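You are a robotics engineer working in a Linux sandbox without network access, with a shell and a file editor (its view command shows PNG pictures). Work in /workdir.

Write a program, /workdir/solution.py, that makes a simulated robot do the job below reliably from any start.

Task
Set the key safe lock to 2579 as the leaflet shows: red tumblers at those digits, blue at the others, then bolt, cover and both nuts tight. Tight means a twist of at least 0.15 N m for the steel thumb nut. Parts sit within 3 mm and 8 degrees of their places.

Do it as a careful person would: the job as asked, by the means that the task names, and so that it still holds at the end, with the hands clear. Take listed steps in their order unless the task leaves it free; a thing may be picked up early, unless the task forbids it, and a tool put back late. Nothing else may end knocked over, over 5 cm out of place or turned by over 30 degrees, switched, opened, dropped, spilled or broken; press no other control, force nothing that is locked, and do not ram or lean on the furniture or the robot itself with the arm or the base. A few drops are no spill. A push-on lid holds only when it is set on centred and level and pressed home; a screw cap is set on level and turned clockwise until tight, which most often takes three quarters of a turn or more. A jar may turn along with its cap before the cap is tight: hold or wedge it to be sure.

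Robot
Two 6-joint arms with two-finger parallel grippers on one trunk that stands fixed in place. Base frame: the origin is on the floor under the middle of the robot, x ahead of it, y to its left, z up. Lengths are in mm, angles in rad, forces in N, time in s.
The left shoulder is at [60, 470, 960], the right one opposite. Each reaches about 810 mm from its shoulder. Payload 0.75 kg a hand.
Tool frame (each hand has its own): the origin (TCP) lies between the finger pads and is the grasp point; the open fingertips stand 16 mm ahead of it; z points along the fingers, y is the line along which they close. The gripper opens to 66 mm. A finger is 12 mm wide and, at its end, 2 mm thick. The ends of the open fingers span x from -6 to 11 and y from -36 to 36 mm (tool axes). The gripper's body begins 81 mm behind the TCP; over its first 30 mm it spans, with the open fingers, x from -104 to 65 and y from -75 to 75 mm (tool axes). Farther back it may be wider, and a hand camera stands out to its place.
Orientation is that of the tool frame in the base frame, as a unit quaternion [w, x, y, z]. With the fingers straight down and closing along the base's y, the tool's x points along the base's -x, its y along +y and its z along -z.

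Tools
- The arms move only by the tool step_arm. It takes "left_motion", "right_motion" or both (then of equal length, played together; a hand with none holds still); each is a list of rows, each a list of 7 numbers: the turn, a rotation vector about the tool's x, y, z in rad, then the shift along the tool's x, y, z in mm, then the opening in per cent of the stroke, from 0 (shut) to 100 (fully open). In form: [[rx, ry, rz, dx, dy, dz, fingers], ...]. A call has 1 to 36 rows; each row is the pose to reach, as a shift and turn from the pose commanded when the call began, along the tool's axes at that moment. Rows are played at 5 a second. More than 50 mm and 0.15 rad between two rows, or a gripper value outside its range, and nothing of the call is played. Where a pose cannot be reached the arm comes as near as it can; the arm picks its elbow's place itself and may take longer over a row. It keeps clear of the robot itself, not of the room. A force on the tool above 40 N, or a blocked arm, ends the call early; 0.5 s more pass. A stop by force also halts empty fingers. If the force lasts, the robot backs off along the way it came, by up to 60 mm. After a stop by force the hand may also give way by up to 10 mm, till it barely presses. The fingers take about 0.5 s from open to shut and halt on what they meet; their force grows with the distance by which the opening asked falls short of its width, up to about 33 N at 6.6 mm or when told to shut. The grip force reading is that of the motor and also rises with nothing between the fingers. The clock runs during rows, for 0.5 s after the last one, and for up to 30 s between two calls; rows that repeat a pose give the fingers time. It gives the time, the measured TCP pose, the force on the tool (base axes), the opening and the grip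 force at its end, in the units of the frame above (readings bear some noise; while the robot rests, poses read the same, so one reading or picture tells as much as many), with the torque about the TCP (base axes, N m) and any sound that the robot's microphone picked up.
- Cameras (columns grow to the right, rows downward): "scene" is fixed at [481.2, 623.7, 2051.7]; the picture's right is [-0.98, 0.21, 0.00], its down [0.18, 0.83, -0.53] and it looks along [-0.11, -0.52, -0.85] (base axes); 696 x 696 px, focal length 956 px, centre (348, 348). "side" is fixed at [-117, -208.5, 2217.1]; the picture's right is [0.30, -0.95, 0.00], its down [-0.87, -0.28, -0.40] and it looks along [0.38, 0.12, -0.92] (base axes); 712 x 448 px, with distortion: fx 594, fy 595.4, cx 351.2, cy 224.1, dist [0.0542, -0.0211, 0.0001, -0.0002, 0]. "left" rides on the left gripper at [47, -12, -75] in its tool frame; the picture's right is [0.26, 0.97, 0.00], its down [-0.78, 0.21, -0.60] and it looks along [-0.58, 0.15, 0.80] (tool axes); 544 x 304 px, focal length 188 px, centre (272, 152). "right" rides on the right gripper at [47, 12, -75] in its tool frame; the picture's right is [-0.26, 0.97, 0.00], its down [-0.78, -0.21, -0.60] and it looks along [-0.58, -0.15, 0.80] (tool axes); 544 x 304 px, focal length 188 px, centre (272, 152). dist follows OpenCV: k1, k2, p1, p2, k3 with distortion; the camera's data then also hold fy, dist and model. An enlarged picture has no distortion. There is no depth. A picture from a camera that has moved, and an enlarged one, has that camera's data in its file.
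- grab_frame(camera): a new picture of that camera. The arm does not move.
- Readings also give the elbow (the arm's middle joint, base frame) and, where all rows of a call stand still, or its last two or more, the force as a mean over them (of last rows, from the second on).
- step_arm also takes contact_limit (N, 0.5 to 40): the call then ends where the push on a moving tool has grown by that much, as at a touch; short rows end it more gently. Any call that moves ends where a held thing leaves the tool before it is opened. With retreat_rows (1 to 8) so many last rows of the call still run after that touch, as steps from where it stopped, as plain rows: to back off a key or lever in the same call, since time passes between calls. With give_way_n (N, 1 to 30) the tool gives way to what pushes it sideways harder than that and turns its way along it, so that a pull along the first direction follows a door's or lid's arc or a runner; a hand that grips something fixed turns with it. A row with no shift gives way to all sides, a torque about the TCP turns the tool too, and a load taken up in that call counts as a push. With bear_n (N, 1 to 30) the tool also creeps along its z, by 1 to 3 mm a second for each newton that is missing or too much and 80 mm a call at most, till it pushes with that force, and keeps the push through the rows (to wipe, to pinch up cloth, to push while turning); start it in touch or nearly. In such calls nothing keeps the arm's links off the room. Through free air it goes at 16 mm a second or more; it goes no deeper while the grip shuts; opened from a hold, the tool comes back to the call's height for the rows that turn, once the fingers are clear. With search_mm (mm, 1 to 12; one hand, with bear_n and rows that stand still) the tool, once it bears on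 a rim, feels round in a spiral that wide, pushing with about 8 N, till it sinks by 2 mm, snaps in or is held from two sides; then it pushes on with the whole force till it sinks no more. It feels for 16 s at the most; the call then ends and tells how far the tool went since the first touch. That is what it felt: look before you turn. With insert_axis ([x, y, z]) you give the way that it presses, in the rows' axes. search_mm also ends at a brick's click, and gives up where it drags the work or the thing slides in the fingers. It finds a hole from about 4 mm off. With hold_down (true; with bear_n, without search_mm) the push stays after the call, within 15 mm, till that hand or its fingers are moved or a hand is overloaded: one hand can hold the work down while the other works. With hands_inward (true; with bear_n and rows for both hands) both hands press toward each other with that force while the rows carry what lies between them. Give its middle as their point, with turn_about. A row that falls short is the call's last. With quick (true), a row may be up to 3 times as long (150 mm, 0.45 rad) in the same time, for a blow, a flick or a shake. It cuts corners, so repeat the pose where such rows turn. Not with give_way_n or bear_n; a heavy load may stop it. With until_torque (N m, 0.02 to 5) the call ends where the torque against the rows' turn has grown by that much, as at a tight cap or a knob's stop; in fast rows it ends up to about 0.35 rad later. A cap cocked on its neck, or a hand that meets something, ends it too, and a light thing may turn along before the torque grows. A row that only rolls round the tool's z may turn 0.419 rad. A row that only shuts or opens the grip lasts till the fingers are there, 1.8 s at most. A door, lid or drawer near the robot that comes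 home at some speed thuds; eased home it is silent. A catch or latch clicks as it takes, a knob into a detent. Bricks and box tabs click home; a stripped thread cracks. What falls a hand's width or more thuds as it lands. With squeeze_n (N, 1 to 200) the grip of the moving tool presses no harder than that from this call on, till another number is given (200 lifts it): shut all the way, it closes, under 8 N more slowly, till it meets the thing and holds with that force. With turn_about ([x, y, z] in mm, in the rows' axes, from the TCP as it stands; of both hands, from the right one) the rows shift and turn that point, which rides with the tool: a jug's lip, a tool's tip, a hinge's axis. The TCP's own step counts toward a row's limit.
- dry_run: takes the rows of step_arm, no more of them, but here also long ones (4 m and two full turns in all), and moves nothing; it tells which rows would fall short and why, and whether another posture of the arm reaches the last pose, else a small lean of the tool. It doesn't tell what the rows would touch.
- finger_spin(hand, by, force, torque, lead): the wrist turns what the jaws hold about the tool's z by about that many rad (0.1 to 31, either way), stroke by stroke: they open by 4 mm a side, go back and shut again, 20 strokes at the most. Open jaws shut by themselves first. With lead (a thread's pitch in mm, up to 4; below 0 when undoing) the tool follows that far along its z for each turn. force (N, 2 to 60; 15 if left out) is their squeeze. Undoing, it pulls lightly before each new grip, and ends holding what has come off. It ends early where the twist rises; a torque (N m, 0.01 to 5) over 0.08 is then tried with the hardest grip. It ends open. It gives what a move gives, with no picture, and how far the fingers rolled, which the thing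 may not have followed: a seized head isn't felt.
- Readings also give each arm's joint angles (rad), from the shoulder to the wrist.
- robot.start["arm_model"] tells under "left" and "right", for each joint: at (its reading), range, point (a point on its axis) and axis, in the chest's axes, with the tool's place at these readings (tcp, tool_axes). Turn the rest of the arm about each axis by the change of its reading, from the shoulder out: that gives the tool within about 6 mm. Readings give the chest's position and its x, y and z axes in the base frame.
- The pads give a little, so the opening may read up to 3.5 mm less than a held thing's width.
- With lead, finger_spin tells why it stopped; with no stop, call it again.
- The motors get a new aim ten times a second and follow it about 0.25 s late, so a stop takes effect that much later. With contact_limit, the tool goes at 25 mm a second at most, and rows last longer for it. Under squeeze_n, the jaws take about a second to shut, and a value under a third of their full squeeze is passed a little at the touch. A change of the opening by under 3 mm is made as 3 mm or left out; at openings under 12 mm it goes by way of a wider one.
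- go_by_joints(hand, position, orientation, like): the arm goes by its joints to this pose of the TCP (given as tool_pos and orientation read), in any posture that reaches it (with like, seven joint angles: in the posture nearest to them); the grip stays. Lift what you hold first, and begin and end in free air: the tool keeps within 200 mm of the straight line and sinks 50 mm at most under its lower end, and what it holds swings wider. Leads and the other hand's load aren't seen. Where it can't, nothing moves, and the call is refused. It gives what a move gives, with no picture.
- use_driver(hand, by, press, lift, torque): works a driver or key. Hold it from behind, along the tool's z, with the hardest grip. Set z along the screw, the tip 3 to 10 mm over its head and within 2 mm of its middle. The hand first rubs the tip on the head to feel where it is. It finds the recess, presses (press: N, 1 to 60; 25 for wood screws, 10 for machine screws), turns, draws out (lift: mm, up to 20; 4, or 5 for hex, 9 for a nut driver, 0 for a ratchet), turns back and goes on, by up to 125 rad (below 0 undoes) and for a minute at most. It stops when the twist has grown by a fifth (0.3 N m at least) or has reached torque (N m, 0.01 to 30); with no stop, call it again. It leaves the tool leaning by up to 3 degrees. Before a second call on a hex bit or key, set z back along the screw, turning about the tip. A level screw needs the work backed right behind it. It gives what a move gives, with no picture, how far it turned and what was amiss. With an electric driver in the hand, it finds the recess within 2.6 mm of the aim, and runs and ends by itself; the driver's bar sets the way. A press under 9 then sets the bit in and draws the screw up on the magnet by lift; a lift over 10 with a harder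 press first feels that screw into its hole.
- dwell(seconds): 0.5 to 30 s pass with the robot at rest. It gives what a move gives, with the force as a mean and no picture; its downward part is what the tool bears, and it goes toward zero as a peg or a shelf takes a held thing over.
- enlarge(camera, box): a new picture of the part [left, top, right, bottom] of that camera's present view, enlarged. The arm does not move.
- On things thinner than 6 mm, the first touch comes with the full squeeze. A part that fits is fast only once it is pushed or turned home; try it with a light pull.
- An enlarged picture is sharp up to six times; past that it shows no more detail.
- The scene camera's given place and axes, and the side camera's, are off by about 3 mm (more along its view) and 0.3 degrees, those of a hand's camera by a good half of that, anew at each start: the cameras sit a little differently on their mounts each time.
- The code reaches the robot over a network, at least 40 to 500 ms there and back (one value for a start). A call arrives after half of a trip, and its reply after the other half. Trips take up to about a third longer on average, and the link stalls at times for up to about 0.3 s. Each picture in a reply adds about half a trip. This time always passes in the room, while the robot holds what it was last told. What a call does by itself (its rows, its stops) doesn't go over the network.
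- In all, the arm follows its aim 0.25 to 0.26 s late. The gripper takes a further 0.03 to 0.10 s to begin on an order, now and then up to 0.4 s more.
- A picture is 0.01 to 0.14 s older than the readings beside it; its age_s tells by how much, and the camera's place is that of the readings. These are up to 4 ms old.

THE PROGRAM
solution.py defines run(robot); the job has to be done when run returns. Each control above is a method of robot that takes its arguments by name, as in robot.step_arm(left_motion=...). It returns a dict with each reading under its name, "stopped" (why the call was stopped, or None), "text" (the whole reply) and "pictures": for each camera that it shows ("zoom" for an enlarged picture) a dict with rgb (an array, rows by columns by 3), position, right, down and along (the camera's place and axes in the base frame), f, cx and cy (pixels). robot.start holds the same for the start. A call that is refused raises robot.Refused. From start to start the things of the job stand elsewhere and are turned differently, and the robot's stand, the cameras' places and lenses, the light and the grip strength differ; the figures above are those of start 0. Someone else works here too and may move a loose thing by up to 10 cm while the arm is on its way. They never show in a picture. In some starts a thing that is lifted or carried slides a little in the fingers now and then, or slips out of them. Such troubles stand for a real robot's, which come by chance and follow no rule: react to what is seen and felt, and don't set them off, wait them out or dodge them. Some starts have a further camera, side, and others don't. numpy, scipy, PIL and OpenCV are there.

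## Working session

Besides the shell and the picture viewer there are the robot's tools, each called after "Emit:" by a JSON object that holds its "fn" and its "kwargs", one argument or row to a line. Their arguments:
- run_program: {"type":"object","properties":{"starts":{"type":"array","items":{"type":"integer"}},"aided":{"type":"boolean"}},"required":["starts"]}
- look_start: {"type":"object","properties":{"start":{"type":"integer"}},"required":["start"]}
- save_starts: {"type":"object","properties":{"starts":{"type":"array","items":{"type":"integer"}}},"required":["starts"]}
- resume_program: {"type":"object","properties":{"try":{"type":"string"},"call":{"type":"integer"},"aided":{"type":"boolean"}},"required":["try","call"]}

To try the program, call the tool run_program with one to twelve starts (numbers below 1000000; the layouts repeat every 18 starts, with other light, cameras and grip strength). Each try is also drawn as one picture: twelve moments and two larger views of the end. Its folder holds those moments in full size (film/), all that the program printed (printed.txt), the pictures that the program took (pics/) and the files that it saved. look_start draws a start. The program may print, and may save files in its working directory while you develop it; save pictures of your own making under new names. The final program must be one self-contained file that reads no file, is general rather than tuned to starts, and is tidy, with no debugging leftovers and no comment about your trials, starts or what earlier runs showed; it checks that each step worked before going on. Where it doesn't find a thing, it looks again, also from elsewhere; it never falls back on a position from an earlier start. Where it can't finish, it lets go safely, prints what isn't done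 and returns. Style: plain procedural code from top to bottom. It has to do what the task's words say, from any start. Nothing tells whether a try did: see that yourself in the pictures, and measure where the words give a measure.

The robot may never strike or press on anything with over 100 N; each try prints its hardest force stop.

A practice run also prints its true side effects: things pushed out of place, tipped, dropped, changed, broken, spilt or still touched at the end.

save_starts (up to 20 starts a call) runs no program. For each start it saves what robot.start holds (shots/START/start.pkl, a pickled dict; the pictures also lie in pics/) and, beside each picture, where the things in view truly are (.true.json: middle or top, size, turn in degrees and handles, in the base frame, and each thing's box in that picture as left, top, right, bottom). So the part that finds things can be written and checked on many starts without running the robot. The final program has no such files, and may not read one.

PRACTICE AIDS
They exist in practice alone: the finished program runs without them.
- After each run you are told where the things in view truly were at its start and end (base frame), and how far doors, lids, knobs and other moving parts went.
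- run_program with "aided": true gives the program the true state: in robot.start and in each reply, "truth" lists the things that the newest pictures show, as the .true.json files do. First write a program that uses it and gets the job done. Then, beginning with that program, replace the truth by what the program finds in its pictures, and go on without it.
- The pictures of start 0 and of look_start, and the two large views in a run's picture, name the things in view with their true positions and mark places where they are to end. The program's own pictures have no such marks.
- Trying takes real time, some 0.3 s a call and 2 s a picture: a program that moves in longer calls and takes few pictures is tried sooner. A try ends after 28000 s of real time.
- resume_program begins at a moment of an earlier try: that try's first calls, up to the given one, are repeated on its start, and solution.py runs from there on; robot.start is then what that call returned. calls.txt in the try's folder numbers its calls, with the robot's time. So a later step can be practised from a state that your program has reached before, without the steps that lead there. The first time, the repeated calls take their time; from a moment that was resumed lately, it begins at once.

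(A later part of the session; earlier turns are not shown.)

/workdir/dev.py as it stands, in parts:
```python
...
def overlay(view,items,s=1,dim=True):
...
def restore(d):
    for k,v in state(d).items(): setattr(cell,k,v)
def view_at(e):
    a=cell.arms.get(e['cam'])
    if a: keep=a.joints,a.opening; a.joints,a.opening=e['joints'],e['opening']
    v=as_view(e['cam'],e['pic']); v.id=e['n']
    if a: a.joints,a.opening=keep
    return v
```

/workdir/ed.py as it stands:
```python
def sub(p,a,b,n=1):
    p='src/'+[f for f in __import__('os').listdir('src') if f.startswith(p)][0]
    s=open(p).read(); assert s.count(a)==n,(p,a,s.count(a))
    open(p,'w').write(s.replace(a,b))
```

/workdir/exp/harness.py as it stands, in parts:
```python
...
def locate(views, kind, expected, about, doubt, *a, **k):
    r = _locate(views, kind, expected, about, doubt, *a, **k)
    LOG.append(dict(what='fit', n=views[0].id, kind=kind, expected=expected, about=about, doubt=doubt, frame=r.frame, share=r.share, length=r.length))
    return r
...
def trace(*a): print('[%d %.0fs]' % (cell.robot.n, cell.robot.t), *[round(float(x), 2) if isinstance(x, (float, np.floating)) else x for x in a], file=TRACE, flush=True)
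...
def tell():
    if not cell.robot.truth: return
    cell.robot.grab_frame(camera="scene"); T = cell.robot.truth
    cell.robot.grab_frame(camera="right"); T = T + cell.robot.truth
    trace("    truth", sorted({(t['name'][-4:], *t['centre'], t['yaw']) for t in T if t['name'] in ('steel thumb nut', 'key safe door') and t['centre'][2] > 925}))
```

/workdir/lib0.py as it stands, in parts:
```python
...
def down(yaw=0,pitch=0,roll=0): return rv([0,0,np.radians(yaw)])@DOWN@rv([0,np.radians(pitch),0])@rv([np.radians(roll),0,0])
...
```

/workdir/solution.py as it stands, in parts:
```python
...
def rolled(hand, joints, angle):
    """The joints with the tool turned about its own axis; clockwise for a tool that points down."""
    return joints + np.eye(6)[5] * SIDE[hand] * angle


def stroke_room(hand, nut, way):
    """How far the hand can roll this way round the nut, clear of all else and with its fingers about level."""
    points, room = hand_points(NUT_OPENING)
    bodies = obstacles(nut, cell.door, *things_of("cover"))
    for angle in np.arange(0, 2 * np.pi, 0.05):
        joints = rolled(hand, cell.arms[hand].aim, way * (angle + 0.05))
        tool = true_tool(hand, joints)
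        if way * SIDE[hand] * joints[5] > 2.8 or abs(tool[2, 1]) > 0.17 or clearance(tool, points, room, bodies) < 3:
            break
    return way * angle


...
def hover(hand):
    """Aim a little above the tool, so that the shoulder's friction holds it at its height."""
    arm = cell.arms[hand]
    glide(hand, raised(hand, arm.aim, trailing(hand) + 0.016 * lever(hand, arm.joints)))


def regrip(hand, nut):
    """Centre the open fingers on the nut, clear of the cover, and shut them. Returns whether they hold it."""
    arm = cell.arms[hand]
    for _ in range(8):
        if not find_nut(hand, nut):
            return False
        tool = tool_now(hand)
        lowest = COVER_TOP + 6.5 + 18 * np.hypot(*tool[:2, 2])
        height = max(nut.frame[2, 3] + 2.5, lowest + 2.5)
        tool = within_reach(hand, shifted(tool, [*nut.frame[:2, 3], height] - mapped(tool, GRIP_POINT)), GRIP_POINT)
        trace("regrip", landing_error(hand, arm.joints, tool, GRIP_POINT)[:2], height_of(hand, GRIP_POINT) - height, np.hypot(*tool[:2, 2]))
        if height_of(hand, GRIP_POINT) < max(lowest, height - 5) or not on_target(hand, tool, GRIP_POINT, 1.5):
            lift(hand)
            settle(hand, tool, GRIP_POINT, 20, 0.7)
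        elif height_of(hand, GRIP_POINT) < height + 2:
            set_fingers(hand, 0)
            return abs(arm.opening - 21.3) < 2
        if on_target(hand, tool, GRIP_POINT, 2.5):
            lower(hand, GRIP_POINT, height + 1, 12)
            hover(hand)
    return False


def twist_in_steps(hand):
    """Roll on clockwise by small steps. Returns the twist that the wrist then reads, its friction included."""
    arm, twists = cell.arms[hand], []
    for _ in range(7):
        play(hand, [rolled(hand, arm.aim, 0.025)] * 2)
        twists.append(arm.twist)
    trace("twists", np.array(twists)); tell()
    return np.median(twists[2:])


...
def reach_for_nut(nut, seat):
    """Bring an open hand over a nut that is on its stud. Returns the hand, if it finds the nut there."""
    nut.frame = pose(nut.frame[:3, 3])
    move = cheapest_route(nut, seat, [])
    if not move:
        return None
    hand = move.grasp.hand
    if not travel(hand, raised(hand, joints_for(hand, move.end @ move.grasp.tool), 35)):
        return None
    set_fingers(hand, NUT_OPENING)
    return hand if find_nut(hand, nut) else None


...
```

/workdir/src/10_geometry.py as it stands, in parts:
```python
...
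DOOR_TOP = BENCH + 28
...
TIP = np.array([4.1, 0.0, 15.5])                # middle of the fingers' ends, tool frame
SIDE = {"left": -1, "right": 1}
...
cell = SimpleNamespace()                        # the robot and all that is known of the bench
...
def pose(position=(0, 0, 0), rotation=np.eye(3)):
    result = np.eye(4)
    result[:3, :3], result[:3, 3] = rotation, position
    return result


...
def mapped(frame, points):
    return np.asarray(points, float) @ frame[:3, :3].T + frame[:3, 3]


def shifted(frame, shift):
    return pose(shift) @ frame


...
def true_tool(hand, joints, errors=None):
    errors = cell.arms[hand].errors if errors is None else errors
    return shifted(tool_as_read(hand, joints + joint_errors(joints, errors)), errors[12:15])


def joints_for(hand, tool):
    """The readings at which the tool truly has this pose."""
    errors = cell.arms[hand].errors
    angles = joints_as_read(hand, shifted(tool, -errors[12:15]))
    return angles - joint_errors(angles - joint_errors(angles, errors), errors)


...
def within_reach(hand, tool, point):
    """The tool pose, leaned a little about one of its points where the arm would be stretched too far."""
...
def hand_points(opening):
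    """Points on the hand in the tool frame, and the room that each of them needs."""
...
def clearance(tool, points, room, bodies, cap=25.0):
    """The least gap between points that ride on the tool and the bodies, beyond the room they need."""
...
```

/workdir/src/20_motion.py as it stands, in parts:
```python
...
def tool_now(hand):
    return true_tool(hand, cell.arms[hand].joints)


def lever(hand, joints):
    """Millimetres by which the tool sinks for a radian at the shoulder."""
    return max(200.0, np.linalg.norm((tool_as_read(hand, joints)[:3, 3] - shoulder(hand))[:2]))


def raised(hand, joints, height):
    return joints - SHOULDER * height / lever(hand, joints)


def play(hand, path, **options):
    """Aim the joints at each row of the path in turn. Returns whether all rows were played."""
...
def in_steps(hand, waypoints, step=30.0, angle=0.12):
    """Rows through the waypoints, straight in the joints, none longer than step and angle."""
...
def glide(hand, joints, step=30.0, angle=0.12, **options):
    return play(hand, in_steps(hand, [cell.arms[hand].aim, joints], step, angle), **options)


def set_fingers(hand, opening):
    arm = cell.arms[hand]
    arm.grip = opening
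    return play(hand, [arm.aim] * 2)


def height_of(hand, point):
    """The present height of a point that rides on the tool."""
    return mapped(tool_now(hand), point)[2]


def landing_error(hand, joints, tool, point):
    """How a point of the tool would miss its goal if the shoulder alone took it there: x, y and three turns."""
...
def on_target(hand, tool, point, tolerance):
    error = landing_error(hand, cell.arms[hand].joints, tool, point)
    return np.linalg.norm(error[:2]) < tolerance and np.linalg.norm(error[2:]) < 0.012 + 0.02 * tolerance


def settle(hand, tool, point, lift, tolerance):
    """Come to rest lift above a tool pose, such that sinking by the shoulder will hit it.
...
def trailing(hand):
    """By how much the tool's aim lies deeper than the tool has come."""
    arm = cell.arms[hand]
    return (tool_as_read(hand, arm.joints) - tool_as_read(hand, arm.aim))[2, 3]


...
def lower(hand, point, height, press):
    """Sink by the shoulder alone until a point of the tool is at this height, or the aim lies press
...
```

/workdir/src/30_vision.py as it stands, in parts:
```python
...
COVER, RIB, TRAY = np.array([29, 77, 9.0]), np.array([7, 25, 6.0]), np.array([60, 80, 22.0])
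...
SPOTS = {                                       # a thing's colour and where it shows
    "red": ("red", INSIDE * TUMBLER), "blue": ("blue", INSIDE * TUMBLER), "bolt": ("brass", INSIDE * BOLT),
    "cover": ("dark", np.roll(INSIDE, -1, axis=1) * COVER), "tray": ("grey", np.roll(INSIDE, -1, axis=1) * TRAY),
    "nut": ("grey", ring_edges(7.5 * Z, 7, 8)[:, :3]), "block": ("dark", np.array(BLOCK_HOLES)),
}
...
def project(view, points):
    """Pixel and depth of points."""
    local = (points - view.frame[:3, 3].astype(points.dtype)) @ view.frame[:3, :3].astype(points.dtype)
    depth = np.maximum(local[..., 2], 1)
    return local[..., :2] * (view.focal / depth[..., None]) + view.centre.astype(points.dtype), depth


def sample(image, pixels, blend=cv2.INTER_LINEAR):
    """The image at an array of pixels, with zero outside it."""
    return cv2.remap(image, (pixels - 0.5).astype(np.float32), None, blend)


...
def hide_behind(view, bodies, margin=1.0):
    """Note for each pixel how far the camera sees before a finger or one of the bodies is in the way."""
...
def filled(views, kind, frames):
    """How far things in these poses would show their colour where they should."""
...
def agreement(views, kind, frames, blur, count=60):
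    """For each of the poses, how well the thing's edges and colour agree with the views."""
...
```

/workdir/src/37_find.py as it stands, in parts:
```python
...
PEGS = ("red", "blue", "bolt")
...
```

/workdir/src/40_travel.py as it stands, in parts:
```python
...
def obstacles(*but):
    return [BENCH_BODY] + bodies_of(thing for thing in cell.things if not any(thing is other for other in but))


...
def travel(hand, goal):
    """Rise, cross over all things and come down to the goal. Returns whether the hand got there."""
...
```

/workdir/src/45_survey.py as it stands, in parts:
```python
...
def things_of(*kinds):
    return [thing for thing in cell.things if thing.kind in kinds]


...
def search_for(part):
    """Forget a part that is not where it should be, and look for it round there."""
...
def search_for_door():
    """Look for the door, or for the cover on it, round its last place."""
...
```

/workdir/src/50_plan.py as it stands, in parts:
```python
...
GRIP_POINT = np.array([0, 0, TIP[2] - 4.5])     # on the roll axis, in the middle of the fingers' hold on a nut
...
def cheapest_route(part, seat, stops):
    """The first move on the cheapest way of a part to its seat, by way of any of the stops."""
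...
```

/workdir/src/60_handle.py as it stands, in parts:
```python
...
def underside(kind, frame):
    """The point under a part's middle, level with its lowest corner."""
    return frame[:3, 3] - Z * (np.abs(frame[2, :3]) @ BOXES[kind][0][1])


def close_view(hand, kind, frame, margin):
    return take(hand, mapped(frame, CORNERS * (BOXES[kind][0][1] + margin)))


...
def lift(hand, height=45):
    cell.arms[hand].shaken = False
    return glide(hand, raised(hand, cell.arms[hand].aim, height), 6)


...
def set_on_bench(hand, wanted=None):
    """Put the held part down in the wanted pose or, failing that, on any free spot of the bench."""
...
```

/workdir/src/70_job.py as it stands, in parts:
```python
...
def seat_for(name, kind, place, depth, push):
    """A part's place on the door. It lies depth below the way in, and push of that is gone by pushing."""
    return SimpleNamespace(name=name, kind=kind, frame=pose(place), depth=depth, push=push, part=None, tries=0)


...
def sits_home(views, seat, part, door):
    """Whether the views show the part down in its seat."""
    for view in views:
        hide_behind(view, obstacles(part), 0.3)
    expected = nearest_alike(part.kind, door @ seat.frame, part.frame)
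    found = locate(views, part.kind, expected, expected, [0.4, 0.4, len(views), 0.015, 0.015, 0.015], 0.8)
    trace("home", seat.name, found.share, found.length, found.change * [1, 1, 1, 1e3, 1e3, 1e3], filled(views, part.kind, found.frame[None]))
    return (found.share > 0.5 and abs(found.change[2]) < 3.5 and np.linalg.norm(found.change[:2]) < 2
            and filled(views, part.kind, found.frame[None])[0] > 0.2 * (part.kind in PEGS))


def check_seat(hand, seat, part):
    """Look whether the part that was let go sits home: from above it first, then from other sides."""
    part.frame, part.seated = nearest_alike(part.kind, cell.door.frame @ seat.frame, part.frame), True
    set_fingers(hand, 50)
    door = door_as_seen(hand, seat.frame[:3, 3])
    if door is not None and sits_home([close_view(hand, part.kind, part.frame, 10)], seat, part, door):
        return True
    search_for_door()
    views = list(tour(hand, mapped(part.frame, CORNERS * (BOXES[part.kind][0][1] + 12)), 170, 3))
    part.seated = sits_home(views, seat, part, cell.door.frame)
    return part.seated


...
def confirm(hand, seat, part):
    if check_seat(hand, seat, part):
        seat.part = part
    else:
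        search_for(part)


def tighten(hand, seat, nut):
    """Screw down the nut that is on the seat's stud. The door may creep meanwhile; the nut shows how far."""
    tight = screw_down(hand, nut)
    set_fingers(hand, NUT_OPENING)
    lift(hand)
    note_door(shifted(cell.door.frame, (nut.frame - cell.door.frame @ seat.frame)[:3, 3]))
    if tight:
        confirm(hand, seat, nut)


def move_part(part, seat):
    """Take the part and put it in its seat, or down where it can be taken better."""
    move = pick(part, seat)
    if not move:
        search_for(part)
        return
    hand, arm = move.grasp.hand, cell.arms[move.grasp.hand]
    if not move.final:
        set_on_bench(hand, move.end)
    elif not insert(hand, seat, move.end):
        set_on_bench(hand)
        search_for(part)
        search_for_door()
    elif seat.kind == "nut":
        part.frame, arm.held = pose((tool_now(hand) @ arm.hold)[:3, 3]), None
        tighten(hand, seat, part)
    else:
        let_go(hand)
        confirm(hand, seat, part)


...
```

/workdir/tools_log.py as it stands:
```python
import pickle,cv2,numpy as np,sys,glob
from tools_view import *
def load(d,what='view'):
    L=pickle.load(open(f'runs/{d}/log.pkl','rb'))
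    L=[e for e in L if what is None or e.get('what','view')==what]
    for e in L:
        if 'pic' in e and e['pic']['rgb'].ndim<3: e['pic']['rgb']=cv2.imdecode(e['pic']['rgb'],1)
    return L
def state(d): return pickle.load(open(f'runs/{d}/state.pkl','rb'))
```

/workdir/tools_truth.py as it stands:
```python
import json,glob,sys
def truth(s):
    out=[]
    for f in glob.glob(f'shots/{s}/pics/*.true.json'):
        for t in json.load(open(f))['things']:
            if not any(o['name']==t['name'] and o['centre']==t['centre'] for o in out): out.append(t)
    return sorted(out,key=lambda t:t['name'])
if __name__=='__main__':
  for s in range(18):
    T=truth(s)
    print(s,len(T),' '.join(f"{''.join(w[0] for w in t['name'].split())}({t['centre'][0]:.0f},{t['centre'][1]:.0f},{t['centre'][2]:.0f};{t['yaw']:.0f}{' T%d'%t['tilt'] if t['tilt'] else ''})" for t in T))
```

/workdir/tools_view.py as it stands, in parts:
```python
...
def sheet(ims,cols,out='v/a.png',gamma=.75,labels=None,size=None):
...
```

```bash
cd /workdir; cat > t50.py <<'E'
from dev import *
import sys
for d in sys.argv[1:]:
    A=load(d,None); restore(d); out=[]
    V={e['n']:e for e in A if e['what']=='view'}
    for f in A:
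        if f['what']=='fit' and f['kind']=='nut' and V[f['n']]['tag'].startswith('close_view/find_nut'):
            e=V[f['n']]; cell.arms[e['cam']].errors=e['errors']; v=view_at(e); hide_behind(v,[])
            out.append((f['n'],round(f['share'],2),round(float(filled([v],'nut',f['frame'][None])[0]),2),round(float(agreement([v],'nut',[f['frame']],0.7,300)[0]),2)))
    o=np.array(out); print(d,len(o),'min',o[:,1:].min(0),'median',np.median(o[:,1:],0)); print('  low:',[t for t in out if t[2]<0.6 or t[3]<0.3 or t[1]<0.68])
    del A,V
E
python t50.py 022_start40 021_start31 020_start24 020_start28 020_start29 020_start30 020_start33 020_start41 2>&1 | cut -c1-900
```

```text
022_start40 50 min [ 0.33  0.   -0.51] median [0.78 0.76 0.38]
  low: [(898, np.float64(0.87), 0.47, 0.22), (908, np.float64(0.84), 0.34, 0.14), (918, np.float64(0.87), 0.36, 0.17), (928, np.float64(0.84), 0.32, 0.11), (938, np.float64(0.81), 0.25, 0.1), (948, np.float64(0.83), 0.44, 0.19), (969, np.float64(0.33), 0.26, -0.35), (975, np.float64(0.66), 0.01, -0.48), (976, np.float64(0.66), 0.07, -0.39), (986, np.float64(0.77), 0.03, -0.43), (999, np.float64(0.64), 0.09, -0.41), (1008, np.float64(0.66), 0.07, -0.39), (1017, np.float64(0.72), 0.0, -0.51), (1022, np.float64(0.65), 0.04, -0.43), (1025, np.float64(0.64), 0.01, -0.49), (1032, np.float64(0.33), 0.35, -0.19), (1265, np.float64(0.81), 0.57, 0.31)]
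021_start31 132 min [0.72 0.39 0.26] median [0.8  0.58 0.35]
  low: [(826, np.float64(0.78), 0.52, 0.31), (834, np.float64(0.79), 0.45, 0.28), (842, np.float64(0.83), 0.45, 0.29), (845, np.float64(0.79), 0.54, 0.32), (853, np.float64(0.8), 0.42, 0.27), (885, np.float64(0.85), 0.55, 0.33), (893, np.float64(0.77), 0.55, 0.33), (909, np.float64(0.78), 0.49, 0.32), (923, np.float64(0.8), 0.57, 0.33), (938, np.float64(0.8), 0.51, 0.31), (946, np.float64(0.83), 0.55, 0.33), (954, np.float64(0.77), 0.49, 0.29), (962, np.float64(0.82), 0.45, 0.29), (970, np.float64(0.74), 0.53, 0.32), (983, np.float64(0.81), 0.57, 0.35), (994, np.float64(0.79), 0.47, 0.31), (1002, np.float64(0.81), 0.56, 0.33), (1062, np.float64(0.76), 0.45, 0.29), (1070, np.float64(0.84), 0.53, 0.31), (1078, np.float64(0.8), 0.58, 0.36), (1086, np.float64(0.77), 0.56, 0.33), (1094, np.float64(0.8), 0.47, 0.3), (1102, np.float64(0.81), 0.56, 0.34), (1115, np.float64(0.77), 0.53, 0.33), (1
020_start24 22 min [0.8  0.91 0.45] median [0.91 0.91 0.5 ]
  low: []
020_start28 28 min [0.83 0.91 0.48] median [0.89 0.91 0.5 ]
  low: []
020_start29 19 min [0.84 0.91 0.47] median [0.9  0.91 0.49]
  low: []
020_start30 20 min [0.86 0.91 0.46] median [0.9  0.91 0.49]
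  low: []
020_start33 24 min [0.86 0.87 0.44] median [0.91 0.91 0.46]
  low: []
020_start41 18 min [0.87 0.68 0.36] median [0.92 0.72 0.4 ]
  low: []
```

```bash
cd /workdir; cat > t51.py <<'E'
from dev import *
import sys
d=sys.argv[1]; ns=list(map(int,sys.argv[2:]))
A=load(d,None); restore(d); print(cell.wood)
ims=[];lab=[]
for e in A:
    if e['what']=='view' and e['n'] in ns:
        cell.arms[e['cam']].errors=e['errors']; v=view_at(e); hide_behind(v,[])
        F=[f for f in A if f['what']=='fit' and f['n']==e['n']]
        ims.append(overlay(v,[(f['kind'],f['frame']) for f in F],dim=False)); lab.append(str(e['n']))
        ims.append(np.dstack([v.colours['grey']*255]*3).astype(np.uint8)); lab.append('grey')
        p=project(v,F[0]['frame'][:3,3]+SPOTS['nut'][1][None])[0]
        print(e['n'],sample(v.rgb,p)[0].round().astype(int).tolist())
sheet(ims,4,labels=lab)
E
python t51.py 022_start40 898 938 975 986 1162 1438
```

```text
{'scene': (175, 130, 68), 'left': array([146.08, 111.47,  51.85], dtype=float32), 'right': array([144.9 , 107.53,  50.76], dtype=float32)}
898 [[89, 84, 60], [68, 61, 37], [48, 43, 18], [46, 41, 15], [55, 49, 21], [57, 49, 25], [59, 51, 25], [86, 79, 55]]
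938 [[73, 69, 46], [52, 48, 23], [46, 41, 15], [42, 36, 11], [43, 38, 12], [42, 37, 13], [48, 42, 20], [75, 70, 49]]
975 [[40, 31, 8], [39, 34, 14], [48, 44, 23], [37, 31, 10], [24, 23, 8], [21, 19, 3], [21, 18, 2], [22, 19, 6]]
986 [[32, 25, 6], [37, 34, 16], [53, 48, 28], [33, 29, 10], [16, 12, 0], [18, 14, 4], [18, 16, 5], [16, 12, 2]]
1162 [[136, 129, 104], [139, 134, 108], [95, 88, 67], [112, 106, 82], [129, 124, 104], [144, 137, 117], [149, 143, 118], [152, 145, 122]]
1438 [[61, 56, 40], [51, 43, 23], [82, 80, 72], [111, 105, 93], [108, 98, 75], [78, 72, 52], [95, 95, 91], [117, 118, 113]]
```

View /workdir/v/a.png

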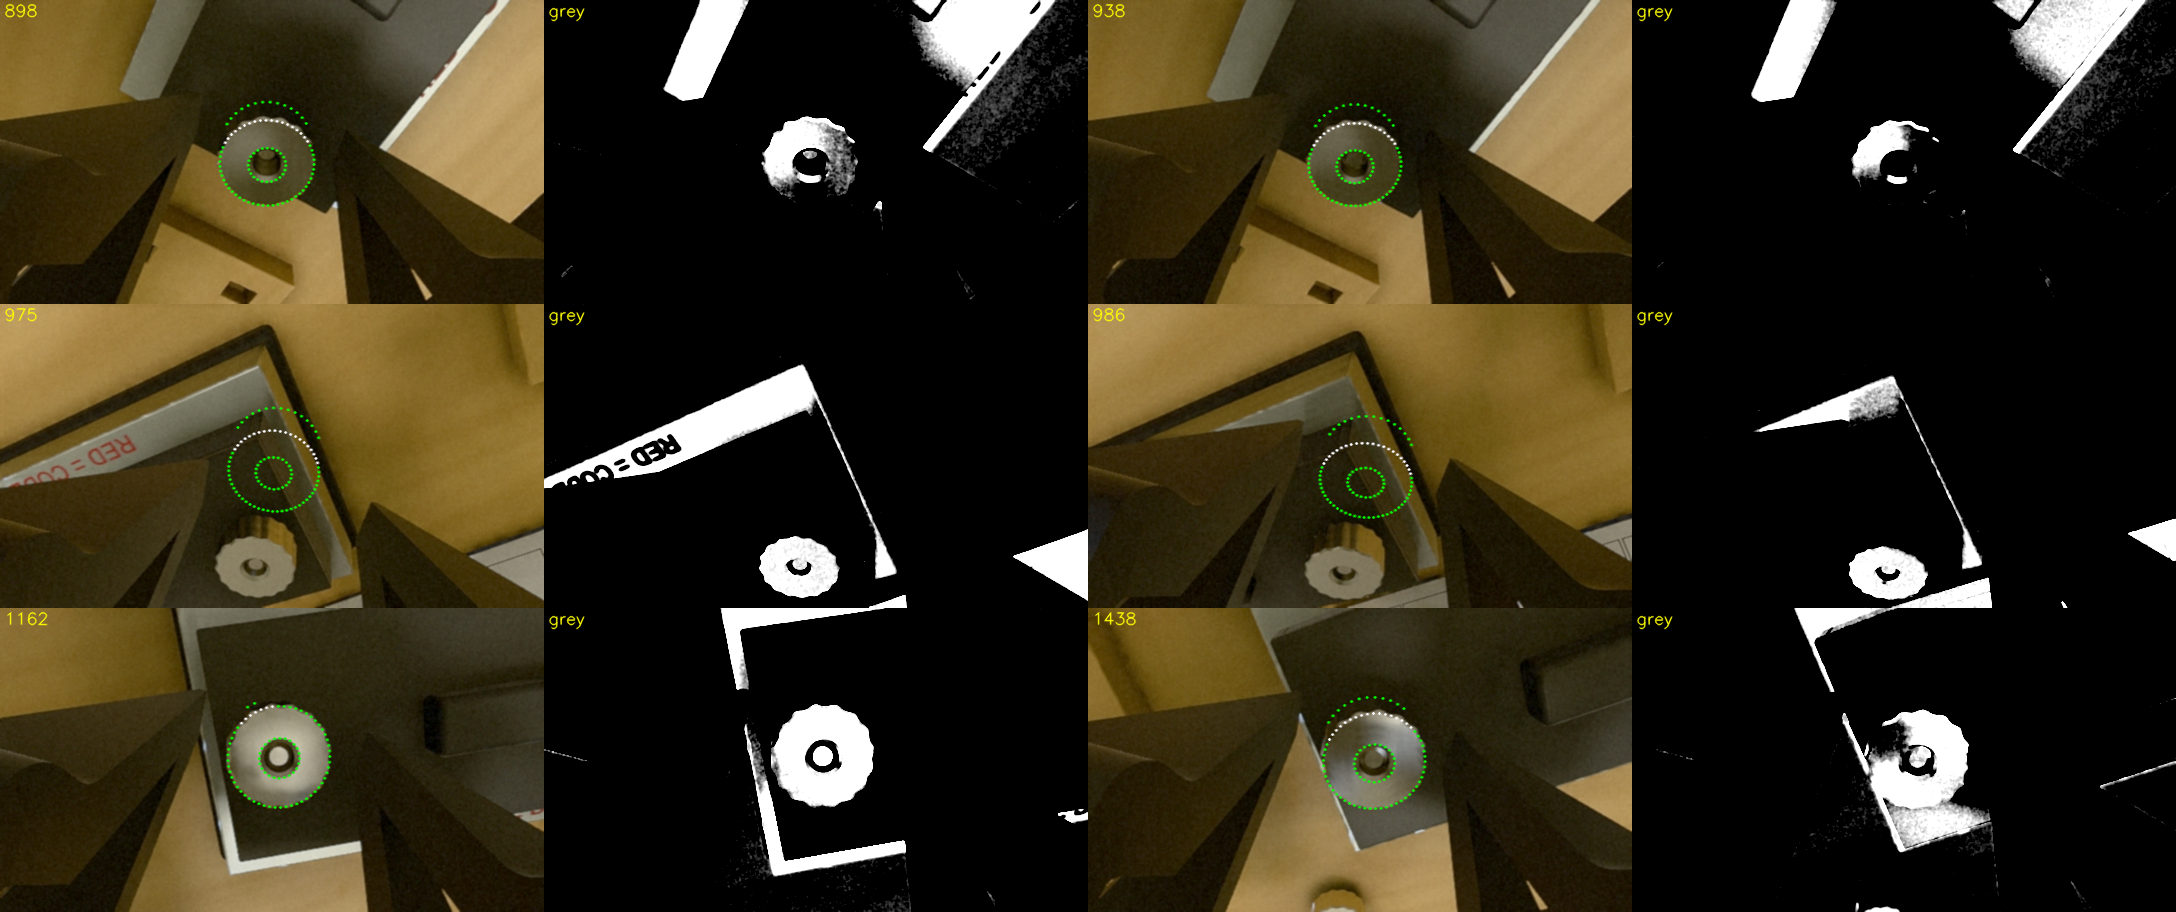

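```bash
cd /workdir; python - <<'E'
from ed import sub
sub('30','''def agreement(views, kind, frames, blur, count=60):
    """For each of the poses, how well the thing's edges and colour agree with the views."""
    frames = np.asarray(frames, np.float32)
''','''def edge_agreement(views, kind, frames, blur, count):
    """For each of the poses, how well the thing's edges run along those in the views."""
''')
sub('30','''    return total / (seen + 0.25 * len(edges)) + 0.6 * (np.sqrt(filled(views, kind, frames)) - 1)
''','''    return total / (seen + 0.25 * len(edges))


def agreement(views, kind, frames, blur, count=60):
    """For each of the poses, how well the thing's edges and colour agree with the views."""
    frames = np.asarray(frames, np.float32)
    return edge_agreement(views, kind, frames, blur, count) + 0.6 * (np.sqrt(filled(views, kind, frames)) - 1)
''')
E
cat > t52.py <<'E'
from dev import *
import sys,collections
R=collections.defaultdict(list)
for d in sys.argv[1:]:
    A=load(d,None); restore(d)
    V={e['n']:e for e in A if e['what']=='view'}; last=None
    for f in A:
        if f['what']=='fit' and f['kind'] in('nut','cover','door') and V[f['n']]['cam'] in SIDE:
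            e=V[f['n']]; cell.arms[e['cam']].errors=e['errors']
            if last!=f['n']: v=view_at(e); last=f['n']
            if 'tour' in e['tag']: continue
            hide_behind(v,[])
            R[e['tag'],f['kind']].append((d[4:],f['n'],round(float(f['share']),2),round(float(edge_agreement([v],f['kind'],np.float32([f['frame']]),0.5,300)[0]),2)))
    del A,V
for k,o in R.items():
    s=np.array([t[2:] for t in o]); g=s[s[:,0]>0.55]
    print(k,len(o),'pct of edge agreement among share>.55',np.percentile(g[:,1],[0,2,10,50,90]) if len(g) else '')
    print('    ',sorted([t for t in o if t[2]>0.55],key=lambda t:t[3])[:12])
E
python t52.py 022_start40 021_start31 020_start24 020_start29 020_start33 020_start41 2>&1 | cut -c1-700
```

```text
('close_view/pick', 'nut') 39 pct of edge agreement among share>.55 [0.16 0.17 0.33 0.44 0.5 ]
     [('start40', 805, 0.64, 0.16), ('start40', 805, 0.59, 0.18), ('start40', 805, 0.73, 0.31), ('start40', 808, 0.69, 0.33), ('start40', 805, 0.66, 0.35), ('start40', 808, 0.7, 0.39), ('start40', 808, 0.7, 0.39), ('start40', 808, 0.7, 0.39), ('start40', 808, 0.71, 0.39), ('start40', 836, 0.8, 0.41), ('start40', 836, 0.82, 0.41), ('start31', 1643, 0.87, 0.42)]
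('close_view/measure_hold', 'nut') 78 pct of edge agreement among share>.55 [0.36 0.37 0.39 0.41 0.45]
     [('start41', 1405, 0.78, 0.36), ('start41', 1512, 0.86, 0.37), ('start41', 1520, 0.88, 0.37), ('start41', 1364, 0.84, 0.38), ('start41', 1400, 0.94, 0.38), ('start41', 1492, 0.89, 0.38), ('start41', 1520, 0.88, 0.38), ('start41', 1364, 0.88, 0.39), ('start41', 1372, 0.86, 0.39), ('start41', 1372, 0.89, 0.39), ('start41', 1400, 0.9, 0.39), ('start41', 1405, 0.93, 0.39)]
('door_as_seen/line_up', 'door') 198 pct of edge agreement among share>.55 [0.11 0.13 0.15 0.35 0.51]
     [('start40', 876, 1.0, 0.11), ('start40', 880, 1.0, 0.12), ('start33', 680, 1.0, 0.13), ('start41', 1231, 1.0, 0.13), ('start41', 1453, 1.0, 0.13), ('start24', 740, 1.0, 0.14), ('start41', 1373, 1.0, 0.14), ('start41', 1397, 1.0, 0.14), ('start41', 1493, 1.0, 0.14), ('start41', 1521, 1.0, 0.14), ('start41', 977, 1.0, 0.15), ('start41', 1330, 1.0, 0.15)]
('close_view/find_nut', 'nut') 265 pct of edge agreement among share>.55 [0.03 0.07 0.43 0.47 0.5 ]
     [('start40', 999, 0.64, 0.03), ('start40', 976, 0.66, 0.04), ('start40', 975, 0.66, 0.06), ('start40', 1008, 0.66, 0.06), ('start40', 1025, 0.64, 0.06), ('start40', 986, 0.77, 0.07), ('start40', 1017, 0.72, 0.07), ('start40', 1022, 0.65, 0.07), ('start40', 928, 0.84, 0.34), ('start40', 938, 0.81, 0.36), ('start40', 898, 0.87, 0.37), ('start40', 908, 0.84, 0.37)]
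('door_as_seen/check_seat', 'door') 57 pct of edge agreement among share>.55 [0.11 0.12 0.22 0.45 0.58]
     [('start24', 724, 1.0, 0.11), ('start29', 595, 1.0, 0.12), ('start33', 664, 1.0, 0.12), ('start41', 921, 0.98, 0.12), ('start31', 1899, 1.0, 0.21), ('start33', 1039, 1.0, 0.22), ('start24', 1046, 1.0, 0.23), ('start29', 871, 0.99, 0.23), ('start33', 854, 0.93, 0.24), ('start29', 743, 1.0, 0.26), ('start24', 898, 1.0, 0.28), ('start41', 594, 0.97, 0.34)]
('close_view/check_seat', 'nut') 7 pct of edge agreement among share>.55 [0.5  0.5  0.51 0.52 0.53]
     [('start33', 1040, 0.83, 0.5), ('start33', 855, 0.9, 0.51), ('start24', 899, 0.81, 0.52), ('start29', 744, 0.85, 0.52), ('start31', 1900, 0.83, 0.53), ('start24', 1047, 0.84, 0.53), ('start29', 872, 0.81, 0.53)]
('door_as_seen/check_before_cover', 'door') 4 pct of edge agreement among share>.55 [0.47 0.47 0.48 0.5  0.52]
     [('start41', 885, 0.98, 0.47), ('start33', 614, 0.99, 0.49), ('start29', 559, 0.99, 0.51), ('start24', 689, 0.98, 0.52)]
('close_view/pick', 'cover') 4 pct of edge agreement among share>.55 [0.45 0.45 0.45 0.46 0.47]
     [('start33', 617, 0.98, 0.45), ('start29', 563, 0.98, 0.46), ('start41', 889, 0.95, 0.46), ('start24', 692, 0.97, 0.47)]
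('close_view/check_seat', 'cover') 4 pct of edge agreement among share>.55 [0.38 0.38 0.38 0.39 0.4 ]
     [('start29', 596, 0.93, 0.38), ('start33', 665, 0.95, 0.38), ('start41', 922, 0.9, 0.39), ('start24', 725, 0.95, 0.4)]
('close_view/measure_hold', 'cover') 1 pct of edge agreement among share>.55 [0.32 0.32 0.32 0.32 0.32]
     [('start33', 642, 0.91, 0.32)]
```

```bash
cd /workdir; mkdir -p old/src_4; cp src/* old/src_4/; cat > src/65_screw.py <<'E'


# ---------------------------------------------------------------- screwing a nut down

NUT_OPENING, PITCH = 35.0, 1.0
COVER_TOP = DOOR_TOP + 2 * COVER[2]
TIGHT = 0.15                                    # N m


def rolled(hand, joints, angle):
    """The joints with the tool turned about its own axis; clockwise for a tool that points down."""
    return joints + np.eye(6)[5] * SIDE[hand] * angle


def stroke_room(hand, nut, way):
    """How far the hand can roll this way round the nut, clear of all else and with its fingers about level."""
    points, room = hand_points(NUT_OPENING)
    bodies = obstacles(nut, cell.door, *things_of("cover"))
    for angle in np.arange(0, 2 * np.pi, 0.05):
        joints = rolled(hand, cell.arms[hand].aim, way * (angle + 0.05))
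        tool = true_tool(hand, joints)
        if way * SIDE[hand] * joints[5] > 2.8 or abs(tool[2, 1]) > 0.17 or clearance(tool, points, room, bodies) < 3:
            break
    return way * angle


def find_nut(hand, nut):
    """Measure where the nut is under the open fingers. Returns whether it was made out."""
    for doubt in (2, 10):
        view = close_view(hand, "nut", nut.frame, 6 + 3 * doubt)
        hide_behind(view, [])
        found = locate([view], "nut", nut.frame, pose(nut.frame[:3, 3]), [doubt, doubt, 1, 0.003, 0.003, 0.003], 1.0)
        trace("nut", found.share, found.length, found.change[:3], found.frame[2, 3], edge_agreement([view], "nut", found.frame[None], 0.5, 300))
        if found.share > 0.6 and edge_agreement([view], "nut", found.frame[None], 0.5, 300) > 0.2:
            nut.frame = pose(found.frame[:3, 3])
            return True
    return False


def on_nut(hand):
    return abs(cell.arms[hand].opening - 21.3) < 2


def hover(hand):
    """Aim a little above the tool, so that the shoulder's friction holds it at its height."""
    arm = cell.arms[hand]
    glide(hand, raised(hand, arm.aim, trailing(hand) + 0.014 * lever(hand, arm.joints)))


def regrip(hand, nut):
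    """Centre the open fingers on the nut, clear of the cover, and shut them. Returns whether they hold it."""
    arm = cell.arms[hand]
    for _ in range(8):
        if not find_nut(hand, nut):
            return False
        tool = tool_now(hand)
        lowest = COVER_TOP + 6.5 + 18 * np.hypot(*tool[:2, 2])
        height = max(nut.frame[2, 3] + 2.5, lowest + 2.5)
        tool = within_reach(hand, shifted(tool, [*nut.frame[:2, 3], height] - mapped(tool, GRIP_POINT)), GRIP_POINT)
        trace("regrip", landing_error(hand, arm.joints, tool, GRIP_POINT)[:2], height_of(hand, GRIP_POINT) - height, np.hypot(*tool[:2, 2]))
        if height_of(hand, GRIP_POINT) < max(lowest, height - 5) or not on_target(hand, tool, GRIP_POINT, 1.5):
            lift(hand)
            settle(hand, tool, GRIP_POINT, 20, 0.7)
        elif height_of(hand, GRIP_POINT) < height + 2:
            set_fingers(hand, 0)
            return on_nut(hand)
        if on_target(hand, tool, GRIP_POINT, 2.5):
            lower(hand, GRIP_POINT, height + 1, 12)
            hover(hand)
    return False


def stroke(hand, nut, step):
    """Roll the nut clockwise as far as there is room. Returns whether it ran freely all the way."""
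    arm = cell.arms[hand]
    goal = rolled(hand, raised(hand, arm.aim, trailing(hand)), stroke_room(hand, nut, 1))
    path = in_steps(hand, [arm.aim, goal], angle=step)
    return all(play(hand, path[first:first + 20], until_torque=0.1) and arm.twist < 0.13 and on_nut(hand)
               for first in range(0, len(path), 20))


def twist_in_steps(hand):
    """Roll on clockwise by small steps. Returns the twist that the wrist then reads, its friction included."""
    arm, twists = cell.arms[hand], []
    for _ in range(7):
        play(hand, [rolled(hand, arm.aim, 0.025)] * 2)
        twists.append(arm.twist)
    trace("twists", np.array(twists))
    return np.median(twists[2:])


def screw_down(hand, seat, nut):
    """Turn the nut down its stud, stroke by stroke, until the fingers slip on it at two grips running.
    Returns whether it is tight."""
    arm, friction, before = cell.arms[hand], [], 0.0
    for _ in range(100):
        if arm.grip and not regrip(hand, nut):
            break
        start, nearly_down = arm.joints[5], seat.turns > 5 or underside("nut", nut.frame)[2] < COVER_TOP + 3.5
        free = stroke(hand, nut, 0.06 if nearly_down else 0.14)
        turns = abs(arm.joints[5] - start) / (2 * np.pi)
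        seat.turns, nut.frame = seat.turns + turns, shifted(nut.frame, -Z * PITCH * turns)
        trace("stroke", turns, seat.turns, free, arm.twist, trailing(hand), height_of(hand, TIP), arm.opening); tell()
        twist = twist_in_steps(hand) if on_nut(hand) and (nearly_down and not free or seat.turns > 7.5) else 0.0
        if not on_nut(hand):
            break
        set_fingers(hand, NUT_OPENING)
        hover(hand)
        if not free and not regrip_is_near(hand, nut):
            lift(hand)
        glide(hand, rolled(hand, arm.aim, stroke_room(hand, nut, -1)), angle=0.3)
        friction.append(abs(arm.twist))
        trace("friction", arm.twist)
        if min(before, twist) - np.median(friction) > TIGHT * (1.45 if seat.turns < 7.5 else 1.05):
            return True
        if seat.turns > 12:
            break
        before = twist
    return False


def reach_for_nut(nut, seat):
    """Bring an open hand over a nut that is on its stud. Returns the hand, if it finds the nut there."""
    nut.frame = pose(nut.frame[:3, 3])
    move = cheapest_route(nut, seat, [])
    if not move:
        return None
    hand = move.grasp.hand
    if not travel(hand, raised(hand, joints_for(hand, move.end @ move.grasp.tool), 35)):
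        return None
    set_fingers(hand, NUT_OPENING)
    return hand if find_nut(hand, nut) else None
E
python - <<'E'
from ed import sub
sub('65','''        if not free and not regrip_is_near(hand, nut):
            lift(hand)
''','''        if np.linalg.norm((mapped(tool_now(hand), GRIP_POINT) - nut.frame[:3, 3])[:2]) > 4:
            lift(hand)
''')
sub('70','part=None, tries=0)','part=None, tries=0,\n                           turns=0.0)')
sub('70','''    return (found.share > 0.5 and abs(found.change[2]) < 3.5 and np.linalg.norm(found.change[:2]) < 2
            and filled(views, part.kind, found.frame[None])[0] > 0.2 * (part.kind in PEGS))
''','''    likeness = (filled(views, part.kind, found.frame[None]) if part.kind in PEGS
                else edge_agreement(views, part.kind, found.frame[None], 0.5, 300))[0]
    trace("likeness", likeness)
    return found.share > 0.5 and likeness > 0.2 and abs(found.change[2]) < 3.5 and np.hypot(*found.change[:2]) < 2
''')
sub('70','tight = screw_down(hand, nut)','tight = screw_down(hand, seat, nut)')
sub('70','''        part.frame, arm.held = pose((tool_now(hand) @ arm.hold)[:3, 3]), None
''','''        part.frame, arm.held, seat.turns = pose((tool_now(hand) @ arm.hold)[:3, 3]), None, 0.0
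''')
sub('70','''            search_for(part)
            search_for_door()
    elif seat.kind != "cover"''','''            search_for_door()
            search_for(part)
    elif seat.kind != "cover"''')
sub('70','''        set_on_bench(hand)
        search_for(part)
        search_for_door()
''','''        set_on_bench(hand)
        search_for_door()
        search_for(part)
''')
E
sed -n '/^def move_part/,/^def run/p' src/70_job.py
```

```text
def move_part(part, seat):
    """Take the part and put it in its seat, or down where it can be taken better."""
    move = pick(part, seat)
    if not move:
        search_for(part)
        return
    hand, arm = move.grasp.hand, cell.arms[move.grasp.hand]
    if not move.final:
        set_on_bench(hand, move.end)
    elif not insert(hand, seat, move.end):
        set_on_bench(hand)
        search_for_door()
        search_for(part)
    elif seat.kind == "nut":
        part.frame, arm.held, seat.turns = pose((tool_now(hand) @ arm.hold)[:3, 3]), None, 0.0
        tighten(hand, seat, part)
    else:
        let_go(hand)
        confirm(hand, seat, part)


def work_on(seat, seats):
    """Make one move toward filling the seat: look for its part, bring it nearer, put it in or tighten it."""
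    part = choose_part(seat)
    if not part:
        survey(*WORK_AREA, 4, 230)
    elif seat.kind == "nut" and at_seat(part, seat):
        hand = reach_for_nut(part, seat)
        if hand:
            tighten(hand, seat, part)
        else:
            search_for_door()
            search_for(part)
    elif seat.kind != "cover" or check_before_cover(seats, part, seat):
        move_part(part, seat)


def run(robot):
```

```bash
cd /workdir; python - <<'E'
from ed import sub
sub('65','''        if not on_nut(hand):
            break
        set_fingers(hand, NUT_OPENING)
        hover(hand)
        if np.linalg.norm((mapped(tool_now(hand), GRIP_POINT) - nut.frame[:3, 3])[:2]) > 4:
            lift(hand)
        glide(hand, rolled(hand, arm.aim, stroke_room(hand, nut, -1)), angle=0.3)
        friction.append(abs(arm.twist))
        trace("friction", arm.twist)
        if min(before, twist) - np.median(friction) > TIGHT * (1.45 if seat.turns < 7.5 else 1.05):
            return True
        if seat.turns > 12:
            break
        before = twist
    return False
''','''        roll_back(hand, nut)
        friction.append(abs(arm.twist))
        trace("friction", arm.twist)
        if min(seat.twist, twist) - np.median(friction) > TIGHT * (1.45 if seat.turns < 7.5 else 1.05):
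            return True
        seat.twist = twist if twist or free else seat.twist
    return False
''')
sub('65','''    arm, friction, before = cell.arms[hand], [], 0.0
    for _ in range(100):
        if arm.grip and not regrip(hand, nut):''','''    arm, friction = cell.arms[hand], []
    for _ in range(100):
        if seat.turns > 12 or arm.grip and not regrip(hand, nut):''')
sub('65','''def screw_down(hand''','''def roll_back(hand, nut):
    """Open the fingers and turn them back round the nut, or above it if they have come off its middle."""
    arm = cell.arms[hand]
    astray = np.hypot(*(mapped(tool_now(hand), GRIP_POINT) - nut.frame[:3, 3])[:2]) > 4 or not on_nut(hand)
    set_fingers(hand, NUT_OPENING)
    hover(hand)
    room = stroke_room(hand, nut, -1)
    if astray:
        lift(hand)
    glide(hand, rolled(hand, arm.aim, room), angle=0.3)


def screw_down(hand''')
sub('65','''    return np.median(twists[2:])''','''    return sorted(twists)[-3]''')
sub('65','''        seat.twist = twist if twist or free else seat.twist
''','''        seat.twist = twist
''')
sub('70','turns=0.0)','turns=0.0, twist=0.0)')
E
sed -n '/^def twist_in_steps/,/^def reach_for_nut/p' src/65_screw.py; grep -n "CHECKPOINT\|stroke\|!!" runs/020_start41/trace.txt | tail -50 | cut -c1-170
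```

```text
def twist_in_steps(hand):
    """Roll on clockwise by small steps. Returns the twist that the wrist then reads, its friction included."""
    arm, twists = cell.arms[hand], []
    for _ in range(7):
        play(hand, [rolled(hand, arm.aim, 0.025)] * 2)
        twists.append(arm.twist)
    trace("twists", np.array(twists))
    return sorted(twists)[-3]


def roll_back(hand, nut):
    """Open the fingers and turn them back round the nut, or above it if they have come off its middle."""
    arm = cell.arms[hand]
    astray = np.hypot(*(mapped(tool_now(hand), GRIP_POINT) - nut.frame[:3, 3])[:2]) > 4 or not on_nut(hand)
    set_fingers(hand, NUT_OPENING)
    hover(hand)
    room = stroke_room(hand, nut, -1)
    if astray:
        lift(hand)
    glide(hand, rolled(hand, arm.aim, room), angle=0.3)


def screw_down(hand, seat, nut):
    """Turn the nut down its stud, stroke by stroke, until the fingers slip on it at two grips running.
    Returns whether it is tight."""
    arm, friction = cell.arms[hand], []
    for _ in range(100):
        if seat.turns > 12 or arm.grip and not regrip(hand, nut):
            break
        start, nearly_down = arm.joints[5], seat.turns > 5 or underside("nut", nut.frame)[2] < COVER_TOP + 3.5
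        free = stroke(hand, nut, 0.06 if nearly_down else 0.14)
        turns = abs(arm.joints[5] - start) / (2 * np.pi)
        seat.turns, nut.frame = seat.turns + turns, shifted(nut.frame, -Z * PITCH * turns)
        trace("stroke", turns, seat.turns, free, arm.twist, trailing(hand), height_of(hand, TIP), arm.opening); tell()
        twist = twist_in_steps(hand) if on_nut(hand) and (nearly_down and not free or seat.turns > 7.5) else 0.0
        roll_back(hand, nut)
        friction.append(abs(arm.twist))
        trace("friction", arm.twist)
        if min(seat.twist, twist) - np.median(friction) > TIGHT * (1.45 if seat.turns < 7.5 else 1.05):
            return True
        seat.twist = twist
    return False


def reach_for_nut(nut, seat):
18:[84 206s] CHECKPOINT red tumbler at 2
69:[134 300s] CHECKPOINT red tumbler at 5
113:[181 384s] CHECKPOINT red tumbler at 7
162:[231 472s] CHECKPOINT red tumbler at 9
192:[263 523s] CHECKPOINT blue tumbler at 1
217:[292 571s] CHECKPOINT blue tumbler at 1
237:[318 619s] CHECKPOINT blue tumbler at 1
267:[352 672s] CHECKPOINT blue tumbler at 3
302:[392 736s] CHECKPOINT blue tumbler at 4
313:[420 802s] CHECKPOINT blue tumbler at 4
331:[442 841s] CHECKPOINT blue tumbler at 4
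365:[479 904s] CHECKPOINT blue tumbler at 6
370:[500 955s] CHECKPOINT blue tumbler at 6
426:[555 1047s] CHECKPOINT blue tumbler at 8
465:[595 1118s] CHECKPOINT blue tumbler at 0
485:[619 1166s] CHECKPOINT blue tumbler at 0
499:[649 1223s] CHECKPOINT blue tumbler at 0
527:[682 1308s] CHECKPOINT blue tumbler at 0
551:[711 1368s] CHECKPOINT blue tumbler at 0
589:[750 1432s] CHECKPOINT bolt
591:[751 1434s] !! step_arm stopped in row 6 (right hand): the force on the tool passed its limit at 40 N (the readings are from after the stop); the commanded pose is no
593:[762 1458s] CHECKPOINT bolt
715:[877 1647s] CHECKPOINT cover
761:[922 1725s] CHECKPOINT left nut
788:[956 1794s] CHECKPOINT left nut
821:[995 1868s] stroke 0.0 0.0 True -0.01 [ -2.48  24.94 -45.42   2.32  27.01   7.28] 964.35
826:[1003 1875s] stroke 0.18 0.18 True 0.1 [ -2.21   0.59 -31.18   0.58  17.08  -2.19] 963.68
831:[1010 1882s] stroke 0.18 0.36 True 0.08 [ -2.1    5.5  -41.98   1.59  24.6   -2.92] 963.31
836:[1017 1889s] stroke 0.18 0.54 True 0.08 [ -1.95   2.02 -35.91   0.52  20.63  -0.06] 963.09
841:[1024 1896s] stroke 0.18 0.72 True 0.12 [ -1.57   2.37 -38.61   0.45  23.    -0.02] 962.49
846:[1031 1903s] stroke 0.18 0.91 True 0.04 [ -0.93   1.44 -39.12  -1.05  25.13  -6.14] 961.82
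851:[1038 1910s] stroke 0.18 1.09 True 0.11 [ -0.58   0.22 -34.6   -2.39  20.71   0.9 ] 962.41
863:[1051 1926s] stroke 0.18 1.27 True 0.1 [ -1.02   7.89 -33.92  -0.66  16.79  -6.14] 963.17
868:[1058 1932s] stroke 0.21 1.47 True 0.12 [ -1.3    4.08 -29.02  -0.13  13.27  -1.67] 962.42
881:[1072 1949s] stroke 0.2 1.68 True 0.1 [ -1.73   3.73 -24.77   2.3   14.11  -5.51] 962.48
893:[1085 1965s] stroke 0.25 1.92 True 0.12 [ -0.41   3.84 -27.22  -1.91  17.96   0.46] 964.08
898:[1092 1973s] stroke 0.24 2.17 True 0.1 [ -0.54   5.67 -42.34  -1.    25.32  -3.39] 960.47
919:[1122 2018s] CHECKPOINT left nut
941:[1151 2079s] CHECKPOINT left nut
975:[1213 2215s] CHECKPOINT left nut
1056:[1313 2402s] CHECKPOINT left nut
1164:[1436 2630s] CHECKPOINT left nut
1293:[1578 2896s] CHECKPOINT left nut
```

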